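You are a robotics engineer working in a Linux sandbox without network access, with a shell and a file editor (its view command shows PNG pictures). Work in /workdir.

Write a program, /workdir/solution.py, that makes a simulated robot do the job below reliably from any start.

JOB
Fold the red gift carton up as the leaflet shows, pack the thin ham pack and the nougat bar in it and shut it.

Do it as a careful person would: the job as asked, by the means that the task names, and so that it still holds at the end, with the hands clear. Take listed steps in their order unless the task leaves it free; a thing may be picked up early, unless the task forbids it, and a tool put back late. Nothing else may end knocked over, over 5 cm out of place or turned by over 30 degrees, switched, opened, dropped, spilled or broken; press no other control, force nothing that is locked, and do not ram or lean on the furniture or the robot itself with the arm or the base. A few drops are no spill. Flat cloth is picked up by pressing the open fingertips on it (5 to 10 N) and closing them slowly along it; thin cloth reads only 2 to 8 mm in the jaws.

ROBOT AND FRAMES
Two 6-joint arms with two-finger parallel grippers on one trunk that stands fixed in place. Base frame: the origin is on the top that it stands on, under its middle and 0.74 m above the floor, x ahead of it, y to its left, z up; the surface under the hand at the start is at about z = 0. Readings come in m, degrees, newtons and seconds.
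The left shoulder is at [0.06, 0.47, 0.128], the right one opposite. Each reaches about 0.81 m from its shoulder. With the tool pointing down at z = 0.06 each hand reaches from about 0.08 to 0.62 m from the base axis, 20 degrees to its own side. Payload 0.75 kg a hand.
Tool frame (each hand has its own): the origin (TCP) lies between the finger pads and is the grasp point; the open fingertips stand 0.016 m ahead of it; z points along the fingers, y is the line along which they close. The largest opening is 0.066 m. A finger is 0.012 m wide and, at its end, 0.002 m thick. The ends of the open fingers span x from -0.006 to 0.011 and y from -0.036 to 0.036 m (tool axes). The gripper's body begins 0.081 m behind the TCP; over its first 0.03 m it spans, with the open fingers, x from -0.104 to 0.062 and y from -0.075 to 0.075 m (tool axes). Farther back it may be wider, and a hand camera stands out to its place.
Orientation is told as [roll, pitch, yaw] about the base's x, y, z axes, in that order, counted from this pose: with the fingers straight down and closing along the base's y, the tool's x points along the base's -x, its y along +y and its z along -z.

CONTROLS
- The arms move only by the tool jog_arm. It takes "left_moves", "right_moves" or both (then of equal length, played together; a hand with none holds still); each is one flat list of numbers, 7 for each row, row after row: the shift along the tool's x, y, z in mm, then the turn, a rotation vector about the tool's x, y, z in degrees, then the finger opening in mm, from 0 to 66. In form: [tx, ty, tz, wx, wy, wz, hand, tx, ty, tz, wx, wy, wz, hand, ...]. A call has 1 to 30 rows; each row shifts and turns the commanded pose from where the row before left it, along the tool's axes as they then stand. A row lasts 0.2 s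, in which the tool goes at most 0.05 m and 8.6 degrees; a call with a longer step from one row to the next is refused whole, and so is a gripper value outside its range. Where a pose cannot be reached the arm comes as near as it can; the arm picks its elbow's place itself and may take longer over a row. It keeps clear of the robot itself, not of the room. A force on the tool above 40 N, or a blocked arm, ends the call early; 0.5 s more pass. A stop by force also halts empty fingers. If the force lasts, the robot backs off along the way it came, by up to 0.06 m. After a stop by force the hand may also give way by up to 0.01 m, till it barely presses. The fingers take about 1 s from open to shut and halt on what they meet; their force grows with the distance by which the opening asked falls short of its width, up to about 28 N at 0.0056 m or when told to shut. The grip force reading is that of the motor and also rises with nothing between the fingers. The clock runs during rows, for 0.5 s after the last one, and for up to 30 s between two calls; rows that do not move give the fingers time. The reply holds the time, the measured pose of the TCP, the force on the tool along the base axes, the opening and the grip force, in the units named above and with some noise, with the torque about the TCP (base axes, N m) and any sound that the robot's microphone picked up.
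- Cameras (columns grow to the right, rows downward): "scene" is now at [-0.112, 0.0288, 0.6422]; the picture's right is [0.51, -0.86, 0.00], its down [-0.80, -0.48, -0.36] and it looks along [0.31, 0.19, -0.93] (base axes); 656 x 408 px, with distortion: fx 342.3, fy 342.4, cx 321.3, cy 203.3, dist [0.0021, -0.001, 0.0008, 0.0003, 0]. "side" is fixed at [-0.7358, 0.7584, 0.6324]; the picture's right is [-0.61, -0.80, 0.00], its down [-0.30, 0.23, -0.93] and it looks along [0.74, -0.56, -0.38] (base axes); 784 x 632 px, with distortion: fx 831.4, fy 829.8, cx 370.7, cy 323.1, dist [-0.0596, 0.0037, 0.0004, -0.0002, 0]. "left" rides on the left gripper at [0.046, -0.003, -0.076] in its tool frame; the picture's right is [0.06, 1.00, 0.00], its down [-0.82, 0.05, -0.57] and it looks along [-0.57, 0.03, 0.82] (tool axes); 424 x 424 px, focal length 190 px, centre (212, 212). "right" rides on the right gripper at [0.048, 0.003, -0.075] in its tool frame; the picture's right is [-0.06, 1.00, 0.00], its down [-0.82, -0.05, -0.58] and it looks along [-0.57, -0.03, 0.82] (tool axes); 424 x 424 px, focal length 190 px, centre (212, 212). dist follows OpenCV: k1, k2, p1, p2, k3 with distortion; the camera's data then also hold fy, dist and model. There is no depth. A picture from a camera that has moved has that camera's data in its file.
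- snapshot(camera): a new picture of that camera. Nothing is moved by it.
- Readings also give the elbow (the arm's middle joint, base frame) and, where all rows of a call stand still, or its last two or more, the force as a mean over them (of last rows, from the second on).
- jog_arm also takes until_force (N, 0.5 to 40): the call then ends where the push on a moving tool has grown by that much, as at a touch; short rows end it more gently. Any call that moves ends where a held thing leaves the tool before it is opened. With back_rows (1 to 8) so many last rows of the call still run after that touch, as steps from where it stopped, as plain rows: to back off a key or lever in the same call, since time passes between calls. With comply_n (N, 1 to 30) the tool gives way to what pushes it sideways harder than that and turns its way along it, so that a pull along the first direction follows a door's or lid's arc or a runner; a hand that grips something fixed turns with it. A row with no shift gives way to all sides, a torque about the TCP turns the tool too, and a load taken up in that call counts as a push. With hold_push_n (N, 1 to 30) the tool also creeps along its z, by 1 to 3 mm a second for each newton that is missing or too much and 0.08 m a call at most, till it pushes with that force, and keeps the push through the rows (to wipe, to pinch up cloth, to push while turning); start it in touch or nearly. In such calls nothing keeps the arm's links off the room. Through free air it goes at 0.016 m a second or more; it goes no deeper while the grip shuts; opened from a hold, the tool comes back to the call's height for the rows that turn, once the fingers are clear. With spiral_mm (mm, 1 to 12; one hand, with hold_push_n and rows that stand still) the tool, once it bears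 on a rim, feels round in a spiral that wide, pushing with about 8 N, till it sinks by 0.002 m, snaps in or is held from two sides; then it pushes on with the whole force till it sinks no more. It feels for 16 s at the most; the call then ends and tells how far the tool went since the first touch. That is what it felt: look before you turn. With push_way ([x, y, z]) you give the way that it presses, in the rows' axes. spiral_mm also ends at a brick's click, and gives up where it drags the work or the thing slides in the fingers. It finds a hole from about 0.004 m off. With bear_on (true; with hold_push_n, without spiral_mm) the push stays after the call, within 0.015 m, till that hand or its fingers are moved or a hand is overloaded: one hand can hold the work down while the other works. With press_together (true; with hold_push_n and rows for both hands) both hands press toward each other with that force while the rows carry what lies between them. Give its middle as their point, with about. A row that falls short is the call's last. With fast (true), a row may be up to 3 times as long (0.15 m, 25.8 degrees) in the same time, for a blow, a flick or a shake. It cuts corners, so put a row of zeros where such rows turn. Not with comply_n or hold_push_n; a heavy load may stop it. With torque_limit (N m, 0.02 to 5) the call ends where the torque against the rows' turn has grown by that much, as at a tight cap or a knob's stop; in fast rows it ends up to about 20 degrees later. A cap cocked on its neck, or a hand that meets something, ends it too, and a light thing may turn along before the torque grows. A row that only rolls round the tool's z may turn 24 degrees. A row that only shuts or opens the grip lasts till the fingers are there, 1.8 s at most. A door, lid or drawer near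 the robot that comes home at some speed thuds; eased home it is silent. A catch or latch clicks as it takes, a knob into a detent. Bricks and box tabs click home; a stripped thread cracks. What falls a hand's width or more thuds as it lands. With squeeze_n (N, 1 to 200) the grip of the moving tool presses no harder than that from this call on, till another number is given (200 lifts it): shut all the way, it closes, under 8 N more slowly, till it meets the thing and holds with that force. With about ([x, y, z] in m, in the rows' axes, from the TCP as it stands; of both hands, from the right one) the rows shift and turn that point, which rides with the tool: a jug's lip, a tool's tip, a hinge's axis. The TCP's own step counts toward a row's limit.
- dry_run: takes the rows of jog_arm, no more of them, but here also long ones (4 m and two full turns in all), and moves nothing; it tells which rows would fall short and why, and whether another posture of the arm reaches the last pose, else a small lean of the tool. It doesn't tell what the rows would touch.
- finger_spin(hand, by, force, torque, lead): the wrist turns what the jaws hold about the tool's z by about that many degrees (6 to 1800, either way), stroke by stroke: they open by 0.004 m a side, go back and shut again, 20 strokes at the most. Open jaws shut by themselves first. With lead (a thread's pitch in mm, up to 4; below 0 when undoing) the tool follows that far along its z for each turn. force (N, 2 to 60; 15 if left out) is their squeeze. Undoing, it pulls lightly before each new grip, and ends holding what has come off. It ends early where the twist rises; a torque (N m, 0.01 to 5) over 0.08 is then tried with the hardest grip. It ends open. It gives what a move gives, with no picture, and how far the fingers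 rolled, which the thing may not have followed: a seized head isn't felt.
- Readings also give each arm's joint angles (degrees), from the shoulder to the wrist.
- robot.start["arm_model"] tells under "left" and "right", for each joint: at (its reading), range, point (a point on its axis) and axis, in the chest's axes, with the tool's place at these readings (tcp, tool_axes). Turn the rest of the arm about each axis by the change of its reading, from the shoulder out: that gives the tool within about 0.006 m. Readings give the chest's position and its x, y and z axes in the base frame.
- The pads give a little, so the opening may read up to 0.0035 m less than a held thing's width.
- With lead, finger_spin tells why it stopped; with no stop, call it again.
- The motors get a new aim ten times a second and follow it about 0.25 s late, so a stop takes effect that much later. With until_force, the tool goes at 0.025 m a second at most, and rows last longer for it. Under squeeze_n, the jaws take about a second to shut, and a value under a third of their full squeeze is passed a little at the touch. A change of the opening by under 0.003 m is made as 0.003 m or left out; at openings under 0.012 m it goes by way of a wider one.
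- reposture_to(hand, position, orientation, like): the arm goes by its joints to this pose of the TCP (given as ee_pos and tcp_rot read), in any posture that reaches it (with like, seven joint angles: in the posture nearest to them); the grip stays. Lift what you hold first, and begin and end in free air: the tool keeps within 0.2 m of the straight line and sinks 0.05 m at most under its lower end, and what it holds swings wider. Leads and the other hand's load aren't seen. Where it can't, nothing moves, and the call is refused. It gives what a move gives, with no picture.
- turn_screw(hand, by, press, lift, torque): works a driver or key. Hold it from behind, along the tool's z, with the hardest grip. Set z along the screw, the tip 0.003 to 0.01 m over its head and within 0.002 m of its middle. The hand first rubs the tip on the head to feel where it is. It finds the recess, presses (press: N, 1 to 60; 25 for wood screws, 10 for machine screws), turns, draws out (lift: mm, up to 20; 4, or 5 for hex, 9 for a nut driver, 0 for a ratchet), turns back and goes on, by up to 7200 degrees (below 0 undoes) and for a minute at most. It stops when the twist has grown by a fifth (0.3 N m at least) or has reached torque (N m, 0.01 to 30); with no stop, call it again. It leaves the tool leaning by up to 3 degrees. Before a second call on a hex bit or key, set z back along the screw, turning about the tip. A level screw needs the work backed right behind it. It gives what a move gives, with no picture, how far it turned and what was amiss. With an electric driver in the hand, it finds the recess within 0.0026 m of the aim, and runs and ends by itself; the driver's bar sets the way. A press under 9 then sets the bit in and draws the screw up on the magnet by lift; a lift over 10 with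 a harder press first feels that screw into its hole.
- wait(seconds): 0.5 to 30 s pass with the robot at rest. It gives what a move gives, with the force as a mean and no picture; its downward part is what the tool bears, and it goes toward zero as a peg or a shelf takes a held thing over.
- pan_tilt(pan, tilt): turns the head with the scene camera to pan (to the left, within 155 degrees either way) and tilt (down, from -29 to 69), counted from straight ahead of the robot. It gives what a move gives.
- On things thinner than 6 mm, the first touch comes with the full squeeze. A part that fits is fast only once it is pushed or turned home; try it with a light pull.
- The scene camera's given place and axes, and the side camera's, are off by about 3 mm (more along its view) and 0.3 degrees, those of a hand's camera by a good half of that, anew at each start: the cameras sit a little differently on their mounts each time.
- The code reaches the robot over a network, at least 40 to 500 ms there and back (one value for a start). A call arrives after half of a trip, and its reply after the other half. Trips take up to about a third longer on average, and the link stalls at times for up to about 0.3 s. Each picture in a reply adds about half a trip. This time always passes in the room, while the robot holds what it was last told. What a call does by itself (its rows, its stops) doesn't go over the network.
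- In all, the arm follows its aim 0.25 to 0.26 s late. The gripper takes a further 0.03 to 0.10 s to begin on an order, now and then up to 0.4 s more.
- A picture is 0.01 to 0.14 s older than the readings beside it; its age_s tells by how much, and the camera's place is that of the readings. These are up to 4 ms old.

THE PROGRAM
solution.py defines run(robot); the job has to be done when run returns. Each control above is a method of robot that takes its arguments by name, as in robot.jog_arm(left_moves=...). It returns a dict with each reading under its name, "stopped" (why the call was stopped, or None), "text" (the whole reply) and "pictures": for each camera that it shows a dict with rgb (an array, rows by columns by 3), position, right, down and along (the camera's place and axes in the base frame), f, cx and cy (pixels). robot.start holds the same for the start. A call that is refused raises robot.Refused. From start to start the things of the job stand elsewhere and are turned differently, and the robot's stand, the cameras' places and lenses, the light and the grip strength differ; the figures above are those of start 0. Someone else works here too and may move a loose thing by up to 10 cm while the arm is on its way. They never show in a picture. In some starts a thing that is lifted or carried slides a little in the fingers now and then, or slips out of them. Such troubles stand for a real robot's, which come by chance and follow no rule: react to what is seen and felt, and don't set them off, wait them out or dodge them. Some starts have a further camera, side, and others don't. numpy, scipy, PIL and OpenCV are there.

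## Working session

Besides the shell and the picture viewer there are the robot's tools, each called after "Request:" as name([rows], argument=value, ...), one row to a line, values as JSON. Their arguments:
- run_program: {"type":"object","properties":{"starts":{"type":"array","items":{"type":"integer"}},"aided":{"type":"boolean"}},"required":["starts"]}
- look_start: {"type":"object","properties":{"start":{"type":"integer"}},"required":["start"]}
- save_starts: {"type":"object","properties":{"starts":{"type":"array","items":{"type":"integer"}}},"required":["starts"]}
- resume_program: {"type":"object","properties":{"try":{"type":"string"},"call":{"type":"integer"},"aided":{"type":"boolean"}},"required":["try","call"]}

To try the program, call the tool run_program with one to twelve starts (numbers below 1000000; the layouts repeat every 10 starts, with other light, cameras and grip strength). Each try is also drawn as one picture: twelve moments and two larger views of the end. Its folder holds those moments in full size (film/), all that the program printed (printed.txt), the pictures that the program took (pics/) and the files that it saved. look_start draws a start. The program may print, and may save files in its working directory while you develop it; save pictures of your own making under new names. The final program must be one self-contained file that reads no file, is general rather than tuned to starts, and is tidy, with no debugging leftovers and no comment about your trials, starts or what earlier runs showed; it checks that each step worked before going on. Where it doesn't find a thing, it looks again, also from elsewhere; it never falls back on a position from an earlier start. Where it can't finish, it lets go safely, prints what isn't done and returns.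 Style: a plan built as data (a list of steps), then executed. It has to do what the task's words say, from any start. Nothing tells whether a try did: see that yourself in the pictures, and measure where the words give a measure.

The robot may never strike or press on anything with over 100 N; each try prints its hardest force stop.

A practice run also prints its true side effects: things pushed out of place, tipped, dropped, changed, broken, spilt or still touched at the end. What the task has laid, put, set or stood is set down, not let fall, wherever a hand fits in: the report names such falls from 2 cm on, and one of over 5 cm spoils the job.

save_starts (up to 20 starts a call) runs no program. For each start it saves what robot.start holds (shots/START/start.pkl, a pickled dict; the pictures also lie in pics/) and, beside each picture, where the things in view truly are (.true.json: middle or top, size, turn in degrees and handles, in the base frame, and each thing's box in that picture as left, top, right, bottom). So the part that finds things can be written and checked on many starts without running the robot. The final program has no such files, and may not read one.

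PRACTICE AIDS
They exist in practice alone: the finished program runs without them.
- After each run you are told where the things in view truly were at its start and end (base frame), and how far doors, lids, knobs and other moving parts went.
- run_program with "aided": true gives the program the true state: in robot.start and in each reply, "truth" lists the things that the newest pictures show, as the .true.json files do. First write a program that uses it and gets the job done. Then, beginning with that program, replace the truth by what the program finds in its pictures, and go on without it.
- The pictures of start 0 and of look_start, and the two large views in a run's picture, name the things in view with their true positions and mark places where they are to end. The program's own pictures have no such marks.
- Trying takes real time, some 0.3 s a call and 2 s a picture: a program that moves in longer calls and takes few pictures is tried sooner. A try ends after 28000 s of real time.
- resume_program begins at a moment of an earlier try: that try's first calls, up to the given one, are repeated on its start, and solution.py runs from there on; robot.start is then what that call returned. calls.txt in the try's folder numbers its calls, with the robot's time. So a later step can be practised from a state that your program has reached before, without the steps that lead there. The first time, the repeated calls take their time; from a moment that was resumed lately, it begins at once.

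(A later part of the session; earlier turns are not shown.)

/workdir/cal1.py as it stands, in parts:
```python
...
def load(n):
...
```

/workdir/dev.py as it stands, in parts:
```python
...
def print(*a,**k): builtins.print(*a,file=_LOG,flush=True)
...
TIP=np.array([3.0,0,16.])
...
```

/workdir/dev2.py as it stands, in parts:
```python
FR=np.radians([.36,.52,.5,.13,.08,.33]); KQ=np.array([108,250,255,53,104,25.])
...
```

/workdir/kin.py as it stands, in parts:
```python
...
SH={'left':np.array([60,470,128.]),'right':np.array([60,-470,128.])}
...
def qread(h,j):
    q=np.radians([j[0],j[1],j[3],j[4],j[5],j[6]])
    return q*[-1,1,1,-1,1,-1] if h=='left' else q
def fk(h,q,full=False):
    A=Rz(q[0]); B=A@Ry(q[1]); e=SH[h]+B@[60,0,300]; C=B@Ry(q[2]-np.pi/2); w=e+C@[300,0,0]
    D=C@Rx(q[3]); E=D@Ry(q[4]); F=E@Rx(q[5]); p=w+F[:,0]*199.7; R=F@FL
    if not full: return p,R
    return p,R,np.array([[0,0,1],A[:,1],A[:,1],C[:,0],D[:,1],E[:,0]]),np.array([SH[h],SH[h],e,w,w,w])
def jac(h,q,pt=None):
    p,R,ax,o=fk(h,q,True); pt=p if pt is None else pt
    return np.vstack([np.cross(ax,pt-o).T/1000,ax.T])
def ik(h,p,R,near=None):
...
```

```bash
cd /workdir && cat > id2.py <<'E'
import pickle,numpy as np
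from kin import *
np.set_printoptions(precision=3,suppress=True,linewidth=200)
R0=np.diag([-1.,1,-1]); TIP=np.array([3,0,16.])
def rpy2R(r): return Rot.from_euler('xyz',r,degrees=True).as_matrix()@R0
out,start=pickle.load(open('runs/028_start0/data.pkl','rb'))
print(start['text'][:1500])
D={}
for h in SH:
    rows=[]
    for small,(cmd,r),qt,dr in out:
        q=ik(h,np.array(r[h+'_ee_pos'])*1000,rpy2R(r[h+'_tcp_rot']),qread(h,r[h+'_joint angles']))
        p,R=cmd[h]; qc=ik(h,p-R@TIP,R,q)
        W=np.r_[r[h+'_wrist_force'],r[h+'_wrist_torque']]
        rows.append(dict(small=small,q=q,qc=qc,W=W,tau=jac(h,q).T@W,dr=dr[h],qt=qt[h],qj=qread(h,r[h+'_joint angles'])))
    D[h]=rows
pickle.dump(D,open('v/id2.pkl','wb'))
for h in SH:
    for r in D[h][:14]: print(h,r['small'],np.degrees(r['q']).round(0),np.degrees(r['qc']-r['q']).round(2),r['dr'].round(1),r['tau'].round(2))
E
python id2.py
```

```text
time_s: 0.0
left_ee_pos: [0.4079, 0.3333, 0.2352]
left_tcp_rot: [0.4, 1.0, -0.1]
left_wrist_force: [-0.1, -0.5, -0.4]
left_wrist_torque: [0.0, -0.01, 0.0]
left_gripper_width: 0.0661
left_gripper_force: 0.0
left_joint angles: [21.4, 3.5, 0.0, 84.4, 0.0, 93.2, 21.3]
left_elbow: [0.1329, 0.4422, 0.424]
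right_ee_pos: [0.337, -0.1006, 0.245]
right_tcp_rot: [-1.0, 0.7, 0.3]
right_wrist_force: [-0.7, -0.4, 0.4]
right_wrist_torque: [0.0, -0.01, -0.01]
right_gripper_width: 0.0661
right_gripper_force: 0.0
right_joint angles: [53.2, 23.3, 0.0, 54.3, 0.0, 103.6, 52.8]
right_elbow: [0.1641, -0.331, 0.3799]
chest position: [0.0, -0.0002, 0.1281]
chest axes: [[1.0, -0.0004, 0.0], [0.0004, 1.0, 0.0], [0.0, 0.0, 1.0]]
head pan, tilt: [30.9, 68.8]
left 0 [-46.   4.  93. -14.  69. 126.] [-0.33  0.67 -1.09 -0.68  0.19  0.35] [-1.  1. -1. -1.  1.  1.] [ 0.21  0.16  1.19  0.28  0.78 -0.  ]
left 25 [-48.   3.  91. -13.  75. 126.] [-0.09 -0.62 -1.01 -0.53  0.5  -0.08] [-1.  -1.  -1.   1.   1.  -0.4] [ 0.31  0.81  0.62  0.25 -0.01  0.06]
left 10 [-42.   2.  90. -20.  79. 135.] [ 0.37 -0.62 -0.71 -0.79  0.22  0.4 ] [ 1. -1. -1. -1.  1.  1.] [-0.08  0.52  0.88  0.12  0.35 -0.07]
left 4 [-42.   2.  91. -20.  78. 134.] [ 0.46  0.6   0.06 -0.77  0.18 -0.41] [ 1.  1.  1. -1. -1. -1.] [-0.21 -0.77 -0.68 -0.16 -0.05  0.07]
left 2 [-41.   2.  90. -21.  79. 135.] [ 0.25 -0.54 -0.51 -0.73  0.19 -0.39] [ 1.  -0.8 -0.6 -1.   1.  -0.8] [-0.45  0.45  0.82 -0.01  0.34  0.01]
left -1 [-41.   2.  90. -21.  79. 134.] [ 0.24 -0.48 -0.43 -0.6   0.05 -0.34] [ 1.  -0.8 -0.6 -1.   1.  -0.8] [-0.25  0.32  0.69  0.1   0.31  0.04]
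left 0 [-69.  -2.  96.  -4.  75.  62.] [ 0.44  0.42 -0.75 -1.25 -0.07  0.56] [-1.  1. -1.  1.  1. -1.] [0.21 0.28 1.01 0.16 0.53 0.02]
left 25 [-70.  -8. 102.  -7.  68.  68.] [ 0.18 -0.58  0.01 -1.43 -0.    0.94] [-1. -1.  1. -1. -1.  1.] [ 0.32 -0.43 -1.53  0.04 -0.81 -0.03]
left 10 [-70.  -8. 102.  -8.  68.  65.] [ 0.36 -0.58 -0.17 -1.54  0.21  0.48] [-1. -1.  1. -1. -1. -1.] [ 0.27  0.   -0.86  0.16 -0.53  0.07]
left 4 [-70.  -8. 103. -10.  67.  67.] [ 0.94 -0.55  0.08 -1.45 -0.02  1.06] [ 1. -1.  1. -1. -1.  1.] [-0.52 -0.07 -1.05 -0.41 -0.63 -0.08]
left 2 [-69.  -9. 104. -10.  66.  68.] [ 0.75 -0.57 -0.04 -0.89 -0.11  0.51] [ 1. -1.  1.  1. -1.  1.] [-0.25 -0.58 -1.59 -0.27 -0.77  0.02]
left 0 [-24.   0. 102. -41.  68.  64.] [ 0.01  0.2  -0.5  -0.37  0.04 -0.56] [ 1.  1. -1. -1.  1. -1.] [-0.65  0.62  1.54  0.36  0.77  0.05]
left 25 [-23.  -8. 110. -43.  60.  69.] [ 0.13 -0.88  0.6  -0.33 -0.29  0.14] [ 1. -1.  1. -1. -1.  1.] [ 0.09 -0.13 -0.94 -0.3  -0.48 -0.06]
left 10 [-23.  -6. 107. -42.  66.  66.] [ 0.11  0.34 -0.79 -0.22  0.18 -0.55] [ 1.  1. -1.  1.  1. -1.] [-0.48  0.33  1.14  0.2   0.57  0.04]
right 0 [ 41.  12.  97.   1.  67. -83.] [-0.22 -0.42  0.59 -0.08 -0.33 -0.02] [-1.  -0.6  1.   1.  -1.  -1. ] [-0.07 -0.28 -1.35  0.   -0.79  0.03]
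right 25 [ 41.   6. 101.   2.  67. -85.] [ 0.37 -0.8   0.47  0.16  0.1  -0.22] [ 1. -1.  1.  1. -1. -1.] [-0.27  0.01 -1.46 -0.08 -0.99  0.05]
right 10 [ 40.   3. 103.   2.  66. -87.] [-0.2  -0.47  0.38 -0.44  0.12 -0.01] [-1. -1.  1. -1. -1. -1.] [ 0.16  0.36 -1.08  0.18 -0.87  0.05]
right 4 [ 41.   3. 104.   2.  65. -87.] [ 0.55 -0.68  0.37 -0.54  0.09  0.21] [ 1. -1.  1. -1. -1. -1.] [-0.05 -0.08 -1.16  0.06 -0.7   0.05]
right 2 [ 41.   2. 103.   2.  66. -87.] [ 0.26 -0.36 -0.9  -0.49  0.33  0.75] [ 0.4 -1.  -1.  -1.   1.   1. ] [-0.64  1.02  0.7  -0.33 -0.05 -0.02]
right -1 [ 41.   2. 103.   2.  66. -87.] [ 0.26 -0.34 -0.75 -0.48  0.27  0.75] [ 0.4 -1.  -1.  -1.   1.   1. ] [ 0.17  0.9   0.69  0.05  0.   -0.06]
right 0 [ 36.  -9. 105.  16.  58. -38.] [-0.06 -0.15 -0.29 -0.46  0.16  0.8 ] [-0.5 -1.   1.   1.  -1.   1. ] [-0.23 -0.02 -0.99 -0.03 -0.61 -0.05]
right 25 [ 29.  -8. 101.  16.  67. -49.] [-0.17  0.91 -1.48 -0.24  0.63 -0.22] [-1.  1. -1.  1.  1. -1.] [-0.05 -0.33  1.02 -0.21  0.82  0.  ]
right 10 [ 31.  -5.  98.  13.  67. -46.] [ 0.33  0.86 -1.62 -0.69  0.43  0.57] [ 1.  1. -1. -1. -1.  1.] [ 0.06  0.26  1.4  -0.13  0.87 -0.02]
right 4 [ 29.  -5.  98.  16.  66. -48.] [-0.13 -0.47 -0.32 -0.23  0.36 -0.22] [-1. -1.  1.  1. -1. -1.] [-0.04 -0.02 -1.2   0.12 -0.76  0.01]
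right 2 [ 29.  -5.  98.  17.  66. -49.] [-0.15  0.69 -1.22 -0.3   0.22  0.19] [-1.  1. -1.  1.  1. -1.] [ 0.17  0.34  0.98 -0.05  0.53  0.05]
right 0 [  10.    5.   97.   51.   85. -125.] [-0.15  0.17 -0.45 -0.32 -0.2  -0.04] [-1.  1. -1.  1.  1. -1.] [ 0.69 -0.23  0.76 -0.13  0.65  0.04]
right 25 [  14.   10.   87.   46.   79. -117.] [ 0.49  0.35 -0.66 -0.79 -0.48  0.31] [ 1.  1. -1. -1. -1.  1.] [ 0.27 -0.17  0.82 -0.23  0.79 -0.07]
right 10 [  11.   10.   87.   47.   83. -115.] [ 0.23 -0.92 -1.24 -0.48  0.04  1.09] [-1. -1. -1.  1.  1.  1.] [-0.2   1.03  0.71 -0.46 -0.08 -0.02]
```

```bash
cd /workdir && cat > id3.py <<'E'
import pickle,numpy as np
from kin import *
from scipy.optimize import least_squares
np.set_printoptions(precision=3,suppress=True,linewidth=200)
R0=np.diag([-1.,1,-1]); TIP=np.array([3,0,16.])
def rv(v): return Rot.from_rotvec(np.radians(v)).as_matrix()
def rpy2R(r): return Rot.from_euler('xyz',r,degrees=True).as_matrix()@R0
out,start=pickle.load(open('runs/028_start0/data.pkl','rb'))
D=pickle.load(open('v/id2.pkl','rb'))
def grav(h,q):
    p,R,ax,o=fk(h,q,True); w=o[3]; e=o[2]; s=o[0]
    M=[(0.7,(s+e)/2,1),(0.5,(e+w)/2,2),(0.35,w-(w-e)*.15,3),(0.25,w+R[:,2]*40,4),(0.6,p-R[:,2]*105+R[:,0]*-25,5)]
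    return np.array([sum(m*9.81*np.cross((c-o[j])/1000,[0,0,-1])@ax[j] for m,c,k in M if k>=j) for j in range(6)])
for h in SH:
    rows=D[h]; p0=np.array(start[h+'_ee_pos'])*1000
    G=np.array([grav(h,r['q']) for r in rows]); T=np.array([r['tau'] for r in rows]); DR=np.array([r['dr'] for r in rows]); sm=np.array([r['small'] for r in rows])
    def err(x):
        o=[]
        for r in rows:
            p,R=fk(h,r['qc']); B=rv(x[3:6]); o.append(np.degrees(ik(h,B@(p-p0)+p0+x[:3],B@R,r['q'])-r['q']))
        return np.array(o)
    ok=(sm>=4)|(sm==0)
    def lin(e,j): 
        A=np.c_[DR[:,j],G[:,j],DR[:,j]*np.abs(G[:,j])] if j else DR[:,:1]
        m=ok&(np.abs(DR[:,j])>.99); c=np.linalg.lstsq(A[m],e[m,j],rcond=None)[0]; return c,(e[:,j]-A@c)[m]
    def res(x):
        e=err(x); return np.concatenate([lin(e,j)[1] for j in range(6)])
    x=least_squares(res,np.zeros(6),loss='soft_l1',f_scale=.1).x; e=err(x)
    print(h,'G',x,'start rot',start[h+'_tcp_rot'],p0)
    for j in range(6):
        c,r=lin(e,j); print(j,c,'rms',r.std().round(3),'grange',G[:,j].min().round(2),G[:,j].max().round(2),end=' | ')
        A=np.c_[T[:,j],G[:,j],np.ones(len(T))]; c=np.linalg.lstsq(A,e[:,j],rcond=None)[0]; print('vs tau',c,(e[:,j]-A@c).std().round(3))
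E
python id3.py
```

```text
left G [-0.478  0.615  7.894 -0.499 -1.154 -0.054] start rot [0.4, 1.0, -0.1] [407.9 333.3 235.2]
0 [0.341] rms 0.232 grange 0.0 0.0 | vs tau [-0.536  0.     0.025] 0.358
1 [ 0.357 -0.212  0.023] rms 0.201 grange 1.62 6.92 | vs tau [-0.04  -0.092 -0.449] 0.477
2 [ 0.817 -0.083 -0.084] rms 0.269 grange 2.63 4.51 | vs tau [-0.422 -0.346  1.144] 0.31
3 [ 0.238 -0.548 -0.042] rms 0.23 grange -0.21 0.5 | vs tau [ 0.448 -0.737 -0.004] 0.285
4 [ 0.127 -0.634 -0.166] rms 0.258 grange -0.5 0.46 | vs tau [-0.001 -0.77   0.047] 0.271
5 [ 0.482 -0.35  -1.381] rms 0.317 grange -0.11 0.08 | vs tau [-6.272 -0.478  0.09 ] 0.404
right G [ 0.306 -0.179  8.276  1.046 -0.878 -0.037] start rot [-1.0, 0.7, 0.3] [ 337.  -100.6  245. ]
0 [0.315] rms 0.207 grange 0.0 0.0 | vs tau [-0.316  0.    -0.01 ] 0.341
1 [-0.047 -0.134  0.121] rms 0.209 grange 2.06 8.42 | vs tau [-0.124 -0.138  0.022] 0.658
2 [ 0.302 -0.156  0.081] rms 0.332 grange 2.23 4.49 | vs tau [-0.523 -0.098 -0.222] 0.331
3 [ 0.283 -0.525  0.036] rms 0.261 grange -0.58 0.1 | vs tau [ 0.178 -0.84  -0.089] 0.399
4 [ 0.246 -0.515 -0.062] rms 0.311 grange -0.54 0.44 | vs tau [ 0.202 -0.763  0.008] 0.318
5 [0.329 1.392 1.33 ] rms 0.31 grange -0.13 0.14 | vs tau [-5.725  1.667  0.007] 0.459
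```

```bash
cd /workdir && cat >> id3.py <<'E'
    import matplotlib; matplotlib.use('Agg'); import matplotlib.pyplot as plt
    f,a=plt.subplots(6,1,figsize=(14,12))
    for j in range(6):
        a[j].scatter(range(len(e)),e[:,j],c=DR[:,j],cmap='coolwarm',s=np.where(sm==0,70,20)); a[j].plot(-G[:,j]/[108,250,255,53,104,25][j]*57.3,'g'); a[j].grid()
    plt.tight_layout(); plt.savefig(f'v/id_{h}.png',dpi=70)
E
python id3.py >/dev/null
```

```text
Traceback (most recent call last):
  File "/workdir/id3.py", line 33, in <module>
    import matplotlib; matplotlib.use('Agg'); import matplotlib.pyplot as plt
    ^^^^^^^^^^^^^^^^^
ModuleNotFoundError: No module named 'matplotlib'
```

View /workdir/v/id_left.png

```text
The path /workdir/v/id_left.png does not exist. Please provide a valid path.
```

```bash
cd /workdir && head -n -5 id3.py > t && mv t id3.py && cat > plot.py <<'E'
import numpy as np, cv2
def panels(name,rows,w=1000,hh=140):
    "rows: list of lists of (x,y,color,radius or 0 for line)"
    im=np.full((hh*len(rows),w,3),255,np.uint8)
    for i,row in enumerate(rows):
        X=np.concatenate([np.asarray(s[0],float) for s in row]); Y=np.concatenate([np.asarray(s[1],float) for s in row])
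        x0,x1,y0,y1=X.min(),X.max(),Y.min(),Y.max()
        f=lambda x,y:(int(50+(x-x0)/(x1-x0+1e-9)*(w-60)),int(hh*i+hh-8-(y-y0)/(y1-y0+1e-9)*(hh-16)))
        if y0<0<y1: cv2.line(im,f(x0,0),f(x1,0),(200,200,200))
        cv2.line(im,(0,hh*i),(w,hh*i),(0,0,0))
        cv2.putText(im,f'{y1:.2f}',(0,hh*i+14),0,.4,(0,0,0)); cv2.putText(im,f'{y0:.2f}',(0,hh*i+hh-4),0,.4,(0,0,0))
        for x,y,c,r in row:
            P=[f(a,b) for a,b in zip(x,y)]
            if r: [cv2.circle(im,p,r,c,-1) for p in P]
            elif len(P)>1: cv2.polylines(im,[np.array(P)],False,c,1)
    cv2.imwrite(name,im)
E
cat >> id3.py <<'E'
    from plot import panels
    n=np.arange(len(e))
    panels(f'v/id_{h}.png',[[(n[DR[:,j]>.99],e[DR[:,j]>.99,j],(0,0,255),3),(n[DR[:,j]<-.99],e[DR[:,j]<-.99,j],(255,0,0),3),(n[sm==0],e[sm==0,j],(0,0,0),1),(n,-G[:,j]/[108,250,255,53,104,25][j]*57.3,(0,160,0),0)] for j in range(6)])
E
python id3.py >/dev/null
```

```text
(no output)
```

View /workdir/v/id_left.png

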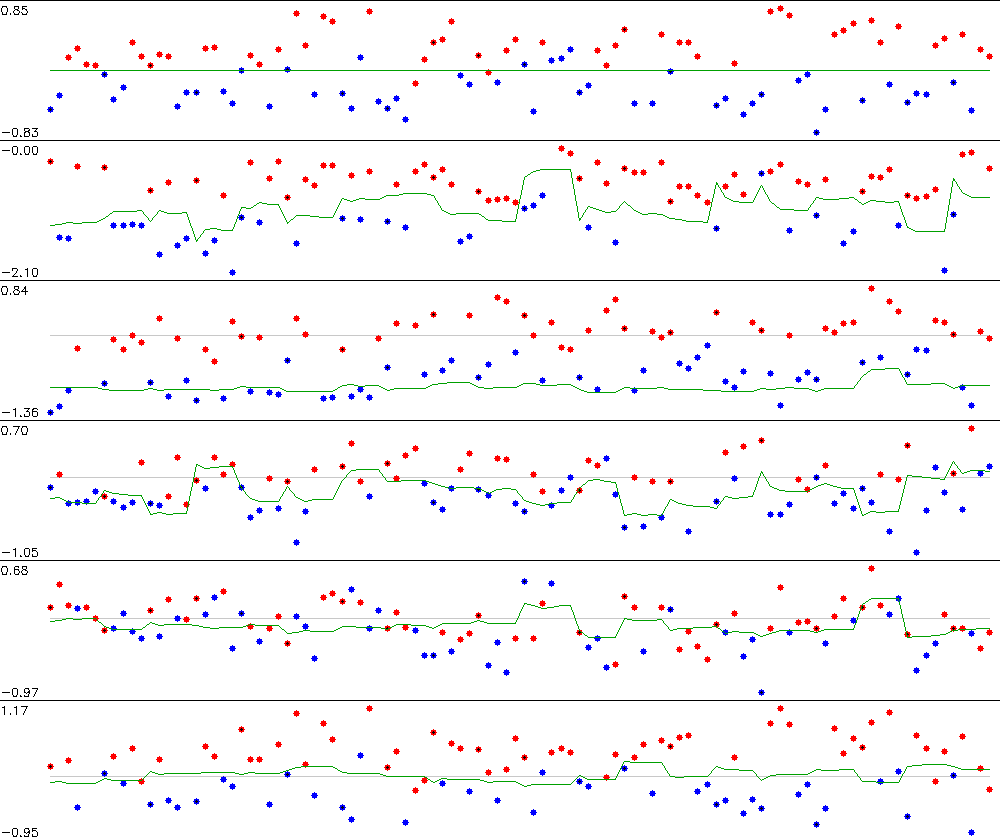

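```bash
cd /workdir && cat >> id3.py <<'E'
    Q=np.degrees([r['q'] for r in rows])
    for s_ in (0,25,10,4,2,-1):
        o=[]
        for j in range(6):
            i=np.array([i for i in range(1,len(e)) if sm[i]==s_ and (s_==-1 or abs(DR[i,j]+DR[i-1,j])>1.98)])
            o.append((e[i,j]-e[i-1,j]).std() if len(i)>1 else np.nan)
        print('same-dir diff',s_,np.array(o))
    for i in range(28,48): print(sm[i],(Q[i]-Q[i-1]).round(2),e[i].round(2),DR[i].round(1))
E
python id3.py | grep -v "vs tau" | head -60; grep -n "" runs/028_start0/calls.txt | head -5 | cut -c1-300; python - <<'E'
import pickle
out,start=pickle.load(open('/workdir/runs/028_start0/data.pkl','rb'))
print(out[3][1][1]['text']); print(start['arm_model']['left'])
E
```

```text
left G [-0.478  0.615  7.894 -0.499 -1.154 -0.054] start rot [0.4, 1.0, -0.1] [407.9 333.3 235.2]
same-dir diff 0 [0.375 0.684 0.317 0.344 0.414 0.452]
same-dir diff 25 [0.26  0.149 0.297 0.256 0.234 0.305]
same-dir diff 10 [0.281 0.119 0.249 0.319 0.3   0.529]
same-dir diff 4 [0.128 0.18  0.157 0.251 0.254 0.186]
same-dir diff 2 [0.172 0.145 0.175 0.312 0.197 0.327]
same-dir diff -1 [0.074 0.054 0.065 0.121 0.093 0.159]
10 [ 4.81  0.87  1.71 -7.36 -1.88  5.82] [ 0.34 -0.54  0.02 -0.48 -0.11  0.2 ] [ 1.  1.  1. -1. -1.  1.]
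4 [-0.85  0.47 -0.28  2.2  -1.05 -2.03] [-0.32 -0.63 -0.61  0.12 -0.53 -0.34] [-1.   1.  -0.6  1.  -1.  -1. ]
2 [ 0.2   0.26 -0.97  0.18  1.43 -0.08] [ 0.73 -0.3  -1.13 -0.49  0.29  0.9 ] [ 1.   1.  -1.  -0.9  1.   1. ]
-1 [ 0.06 -0.   -0.03 -0.08 -0.05  0.26] [ 0.67 -0.3  -1.1  -0.41  0.34  0.64] [ 1.   1.  -1.  -0.9  1.   1. ]
0 [ -9.97  -7.78  23.16  22.48   0.83 -38.46] [-0.31 -1.19 -0.25  0.16  0.23 -0.53] [-1. -1.  1.  1.  1. -1.]
25 [ -6.1    2.02  -0.61  10.55  -4.07 -21.75] [-0.51 -0.48 -1.09  0.47  0.39 -0.75] [-1.  1. -1.  1. -1. -1.]
10 [-3.72 -3.05 -0.81  0.92  1.24 -5.18] [ 0.18 -1.22 -0.97 -0.06  0.22  0.35] [-1. -1. -1.  1.  1. -1.]
4 [ 0.51  0.78  0.   -0.31 -0.5   1.24] [ 0.81 -0.4  -1.1  -0.27 -0.13  1.17] [ 1.  1. -1. -1. -1.  1.]
2 [ 0.02  0.01  0.39 -0.29 -0.41  0.66] [-0.41 -1.17 -0.05  0.3   0.12  0.12] [-1.  -0.3  1.   0.2 -1.   0.1]
0 [ -1.44  -6.04 -12.93  -0.15  20.28  69.36] [-0.52 -1.25 -0.58  0.2  -0.13  0.14] [-1. -1. -1.  1.  1.  1.]
25 [-5.55  1.28  2.48  1.47  6.21  4.27] [-0.38 -0.62  0.22 -0.01  0.09  0.42] [-1.  1.  1.  1.  1.  1.]
10 [-1.26 -1.64  0.01  0.24  0.81 -1.98] [-0.66 -1.35  0.03  0.31 -0.11 -0.78] [-1.  -1.   0.7  1.   1.  -1. ]
4 [ 2.3   0.39  0.21  0.59 -1.29  1.81] [-0.18 -0.4   0.18  0.41 -0.15 -0.24] [ 1.  1.  1.  1. -1.  1.]
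2 [ 0.13 -0.03 -0.31 -0.07 -0.08  0.74] [ 0.15 -0.28 -0.7  -0.09 -0.49 -0.07] [ 1.  1. -1. -1. -1.  1.]
0 [ -6.51   4.11  15.78   6.66 -37.54  59.53] [ 0.38 -0.5   0.36 -0.36 -0.49  0.74] [ 1.  1.  1. -1. -1.  1.]
25 [  0.42  11.95 -12.18  -6.41  11.93  -0.69] [ 0.42 -0.36 -0.62 -0.45 -0.18 -0.13] [ 1.  1. -1. -1.  1. -1.]
10 [ 1.75  2.89 -1.2  -2.47 -2.36  2.69] [ 0.67 -0.62 -0.45 -0.16 -0.44  0.56] [ 1.  1. -1. -1. -1.  1.]
4 [-0.19 -0.59 -0.14  0.85  0.22  0.1 ] [-0.06 -1.59 -0.09  0.11 -0.27  0.48] [-1.  -1.  -0.6  1.   1.   1. ]
2 [-0.42 -0.36  0.59  0.94 -0.03 -0.36] [-0.19 -1.49  0.35  0.34 -0.2  -0.26] [-1. -1.  1.  1.  1. -1.]
0 [ 26.96  -3.23 -18.72  -1.06  21.71  32.6 ] [ 0.21 -0.74 -0.75 -0.16  0.05  0.46] [ 1.  1. -1. -1.  1.  1.]
right G [ 0.306 -0.179  8.276  1.046 -0.878 -0.037] start rot [-1.0, 0.7, 0.3] [ 337.  -100.6  245. ]
same-dir diff 0 [0.249 0.49  0.307 0.233 0.384 0.304]
same-dir diff 25 [0.185 0.194 0.462 0.279 0.372 0.299]
same-dir diff 10 [0.136 0.204 0.264 0.333 0.211 0.303]
same-dir diff 4 [0.126 0.139 0.287 0.185 0.355 0.194]
same-dir diff 2 [0.191 0.164 0.252 0.341 0.26  0.447]
same-dir diff -1 [0.116 0.068 0.129 0.085 0.099 0.206]
10 [-1.37 -0.65  0.24  1.78 -2.07 -3.69] [-0.23 -1.24 -0.09  0.51 -0.03 -0.22] [-1. -1.  1.  1. -1. -1.]
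4 [ 0.43  0.2   0.39 -0.19 -0.77 -0.26] [ 0.43  0.04 -0.48 -0.08  0.13  0.05] [ 1.  1.  1. -1. -1. -1.]
2 [ 0.89  0.07 -0.43 -0.35 -0.35  1.2 ] [ 0.53 -0.56 -1.39 -0.23 -0.11  0.65] [ 1.   0.2 -1.  -1.  -1.   1. ]
-1 [ 0.2  -0.08 -0.13 -0.22 -0.1   0.34] [ 0.33 -0.48 -1.26 -0.01 -0.01  0.3 ] [ 1.   0.2 -1.  -1.  -1.   1. ]
0 [  5.36  16.67 -17.91 -29.42 -18.06 -38.78] [ 0.57 -0.08 -1.27 -0.2  -0.28 -0.3 ] [ 1.  1. -1. -1. -1. -1.]
25 [ 3.11  2.57 -1.45 -6.4   7.18 -2.07] [ 0.26 -0.15 -1.34 -0.3   0.4  -0.38] [ 1.  1. -1. -1.  1. -1.]
10 [-0.19 -0.41  5.02  1.28 -4.87  5.26] [-0.53 -1.75  0.12  0.25 -0.46  0.13] [-1. -1.  1.  1. -1.  1.]
4 [-0.05  0.38  0.03  0.24 -1.58  0.37] [-0.61  0.05 -1.59  0.22  0.32  0.17] [-1.  1. -1.  1. -1.  1.]
2 [-0.77  0.    0.34 -0.16  0.26 -1.14] [-0.42 -1.38 -0.33 -0.17  0.32 -0.49] [-1.  -1.   1.  -1.   0.7 -1. ]
0 [  8.97  -2.99  -4.7   -6.6    2.85 -52.8 ] [ 0.31 -1.99 -0.42 -0.09 -0.54 -0.55] [ 1.  -1.  -1.  -1.  -0.3 -1. ]
25 [ 3.97  5.37 -1.36 -1.32  5.07 -0.22] [ 0.12  0.05 -1.15 -0.29 -0.08 -0.45] [ 1.  1. -1. -1.  1. -1.]
10 [ 1.53  3.33 -5.93 -2.44  5.   -1.78] [ 0.29  0.22 -1.58 -0.37  0.25 -0.2 ] [ 1.  1. -1. -1.  1. -1.]
4 [ 0.02 -0.17  1.44 -0.38 -0.62 -0.44] [-0.16 -1.72 -0.17 -0.12 -0.3  -0.37] [ 0. -1.  1. -1. -1. -1.]
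2 [-0.26  0.17 -0.76  0.44  0.18 -0.12] [-0.54 -0.16 -1.4   0.32  0.34 -0.3 ] [-1.  1. -1.  1.  1. -1.]
0 [ -8.    -4.23  -1.76  28.84 -13.09  31.49] [-0.36 -1.89  0.3   0.57 -0.6   0.1 ] [-1. -1.  1.  1. -1.  1.]
25 [  1.97  -4.98  16.02   2.57 -16.7    2.39] [ 0.15 -1.91  0.36  0.39 -0.6   0.32] [ 1. -1.  1.  1. -1.  1.]
10 [-0.37 -3.19  3.09  3.76  0.23 -4.93] [-0.58 -2.04  0.58  0.72 -0.15 -0.85] [-1. -1.  1.  1.  1. -1.]
4 [-0.2  -0.09  0.27  0.59  0.74  1.37] [-0.47 -0.59  0.04  0.5   0.05  0.  ] [-1.   1.   0.6  1.   1.   1. ]
2 [ 0.16  0.02 -0.1  -0.47  0.5   0.79] [ 0.18 -1.58 -0.66  0.22 -0.12  0.1 ] [ 0.9 -0.6 -0.8 -1.   1.   1. ]
0 [ -1.16  12.97 -34.01  -3.76  35.77  68.54] [-0.23 -0.37 -1.35  0.31  0.35  0.6 ] [-1.  1. -1.  1.  1.  1.]
1:1 1.5 s pan_tilt
2:2 8.1 s jog_arm
3:3 9.3 s jog_arm
4:4 10.7 s jog_arm
5:5 11.6 s jog_arm
time_s: 11.6
left_ee_pos: [0.3153, 0.15, 0.2253]
left_tcp_rot: [20.4, -8.0, -175.3]
left_wrist_force: [-0.1, -0.4, 2.0]
left_wrist_torque: [0.04, -0.01, -0.08]
left_gripper_width: 0.0661
left_gripper_force: 0.0
left_joint angles: [42.0, 2.3, 0.0, 90.5, 20.0, 77.9, -134.5]
left_elbow: [0.1131, 0.4218, 0.425]
right_ee_pos: [0.3502, -0.2074, 0.1419]
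right_tcp_rot: [-8.5, -2.2, 127.9]
right_wrist_force: [2.8, 2.5, 0.5]
right_wrist_torque: [-0.01, 0.07, -0.04]
right_gripper_width: 0.0661
right_gripper_force: 0.1
right_joint angles: [41.3, 2.8, 0.0, 103.8, 1.8, 64.8, -87.1]
right_elbow: [0.1161, -0.4209, 0.425]
left joints allow a turn about the tool's z of: [40.0, -310.0]
right joints allow a turn about the tool's z of: [260.0, -80.0]
chest position: [0.0, -0.0002, 0.1281]
chest axes: [[1.0, 0.0, 0.0], [0.0, 1.0, 0.0], [0.0, 0.0, 1.0]]
head pan, tilt: [0.0, 58.0]
{'at': [21.4, 3.5, 0.0, 84.44, 0.03, 93.23, 21.27], 'range': [[-175.0, 175.0], [-104.0, 70.0], [0.0, 0.0], [2.0, 178.0], [-175.0, 175.0], [-105.0, 126.0], [-175.0, 175.0]], 'point': [[0.06, 0.47, -0.048], [0.06, 0.47, 0.0], [0.06, 0.47, 0.0], [0.1324, 0.4416, 0.2958], [0.3185, 0.3687, 0.3031], [0.4115, 0.3322, 0.3067], [0.4095, 0.3329, 0.2019]], 'axis': [[0.0, 0.0, -1.0], [0.3649, 0.931, 0.0], [0.0, 0.0, 0.0], [0.3649, 0.931, 0.0], [-0.9304, 0.3647, -0.0361], [0.3649, 0.931, -0.0006], [0.0191, -0.0069, 0.9998]], 'slides': [False, False, False, False, False, False, False], 'tcp': [0.4078, 0.3336, 0.107], 'tool_axes': [[-0.9998, 0.0015, 0.0183], [0.0016, 1.0, 0.0068], [-0.0183, 0.0069, -0.9998]]}
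```

```bash
cd /workdir && cat > id4.py <<'E'
exec(open('id3.py').read().split("for h in SH:")[0])
from plot import panels
KQ=np.array([108,250,255,53,104,25.]); FR=np.array([.36,.52,.5,.13,.08,.33])
for h in SH:
    rows=D[h]; p0=np.array(start[h+'_ee_pos'])*1000
    G=np.array([grav(h,r['q']) for r in rows]); DR=np.array([r['dr'] for r in rows]); sm=np.array([r['small'] for r in rows])
    def err(x):
        o=[]
        for r,g,d in zip(rows,G,DR):
            p,R=fk(h,r['qc']); B=rv(x[3:6]); p,R=B@(p-p0)+p0+x[:3],B@R
            p2,R2=fk(h,r['q']+np.radians(x[6:12]*d)-x[12]*g/KQ+np.radians([0,x[13],0,0,0,0])*d*g[1])
            o.append(np.r_[p2-p,np.degrees(Rot.from_matrix(R2@R.T).as_rotvec())*5])
        return np.array(o)
    x=least_squares(lambda x:err(x).ravel(),np.r_[np.zeros(6),FR,1,0],loss='soft_l1',f_scale=1).x; e=err(x)/[1,1,1,5,5,5]
    print(h,x,'\n rms',e.std(0)); e0=e-e.mean(0)
    for k in (1,2,3,5,10,20): print('  ac',k,(e0[k:]*e0[:-k]).mean(0)/e0.var(0))
    n=np.arange(len(e))
    panels(f'v/id_{h}.png',[[(n,e[:,j],(0,0,255),0),(n[sm==0],e[sm==0,j],(0,0,0),3)] for j in range(6)],hh=110)
E
python id4.py
```

```text
left [ 0.425 -0.315  6.575 -0.346 -0.941 -0.04   0.304  0.052  0.441  0.164  0.092  0.319  0.584  0.09 ] 
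 rms [1.038 1.051 1.005 0.149 0.167 0.157]
  ac 1 [ 0.531  0.32   0.362 -0.095  0.118  0.21 ]
  ac 2 [0.225 0.141 0.07  0.016 0.018 0.107]
  ac 3 [0.124 0.007 0.165 0.153 0.186 0.041]
  ac 5 [-0.018  0.051  0.108 -0.016  0.062  0.065]
  ac 10 [-0.135  0.114 -0.05   0.073  0.03  -0.045]
  ac 20 [ 0.058 -0.116  0.105 -0.     0.032 -0.013]
right [-0.117 -0.256  7.604  1.032 -0.766 -0.01   0.311  0.113  0.524  0.214  0.152  0.32   0.571  0.081] 
 rms [1.223 1.048 1.101 0.178 0.184 0.158]
  ac 1 [0.461 0.532 0.52  0.216 0.169 0.234]
  ac 2 [0.501 0.186 0.366 0.197 0.176 0.087]
  ac 3 [0.304 0.039 0.279 0.107 0.306 0.012]
  ac 5 [ 0.296 -0.323  0.303  0.199 -0.011 -0.068]
  ac 10 [ 0.032  0.061  0.271  0.005 -0.192  0.094]
  ac 20 [-0.072 -0.081  0.319  0.011  0.025  0.107]
```

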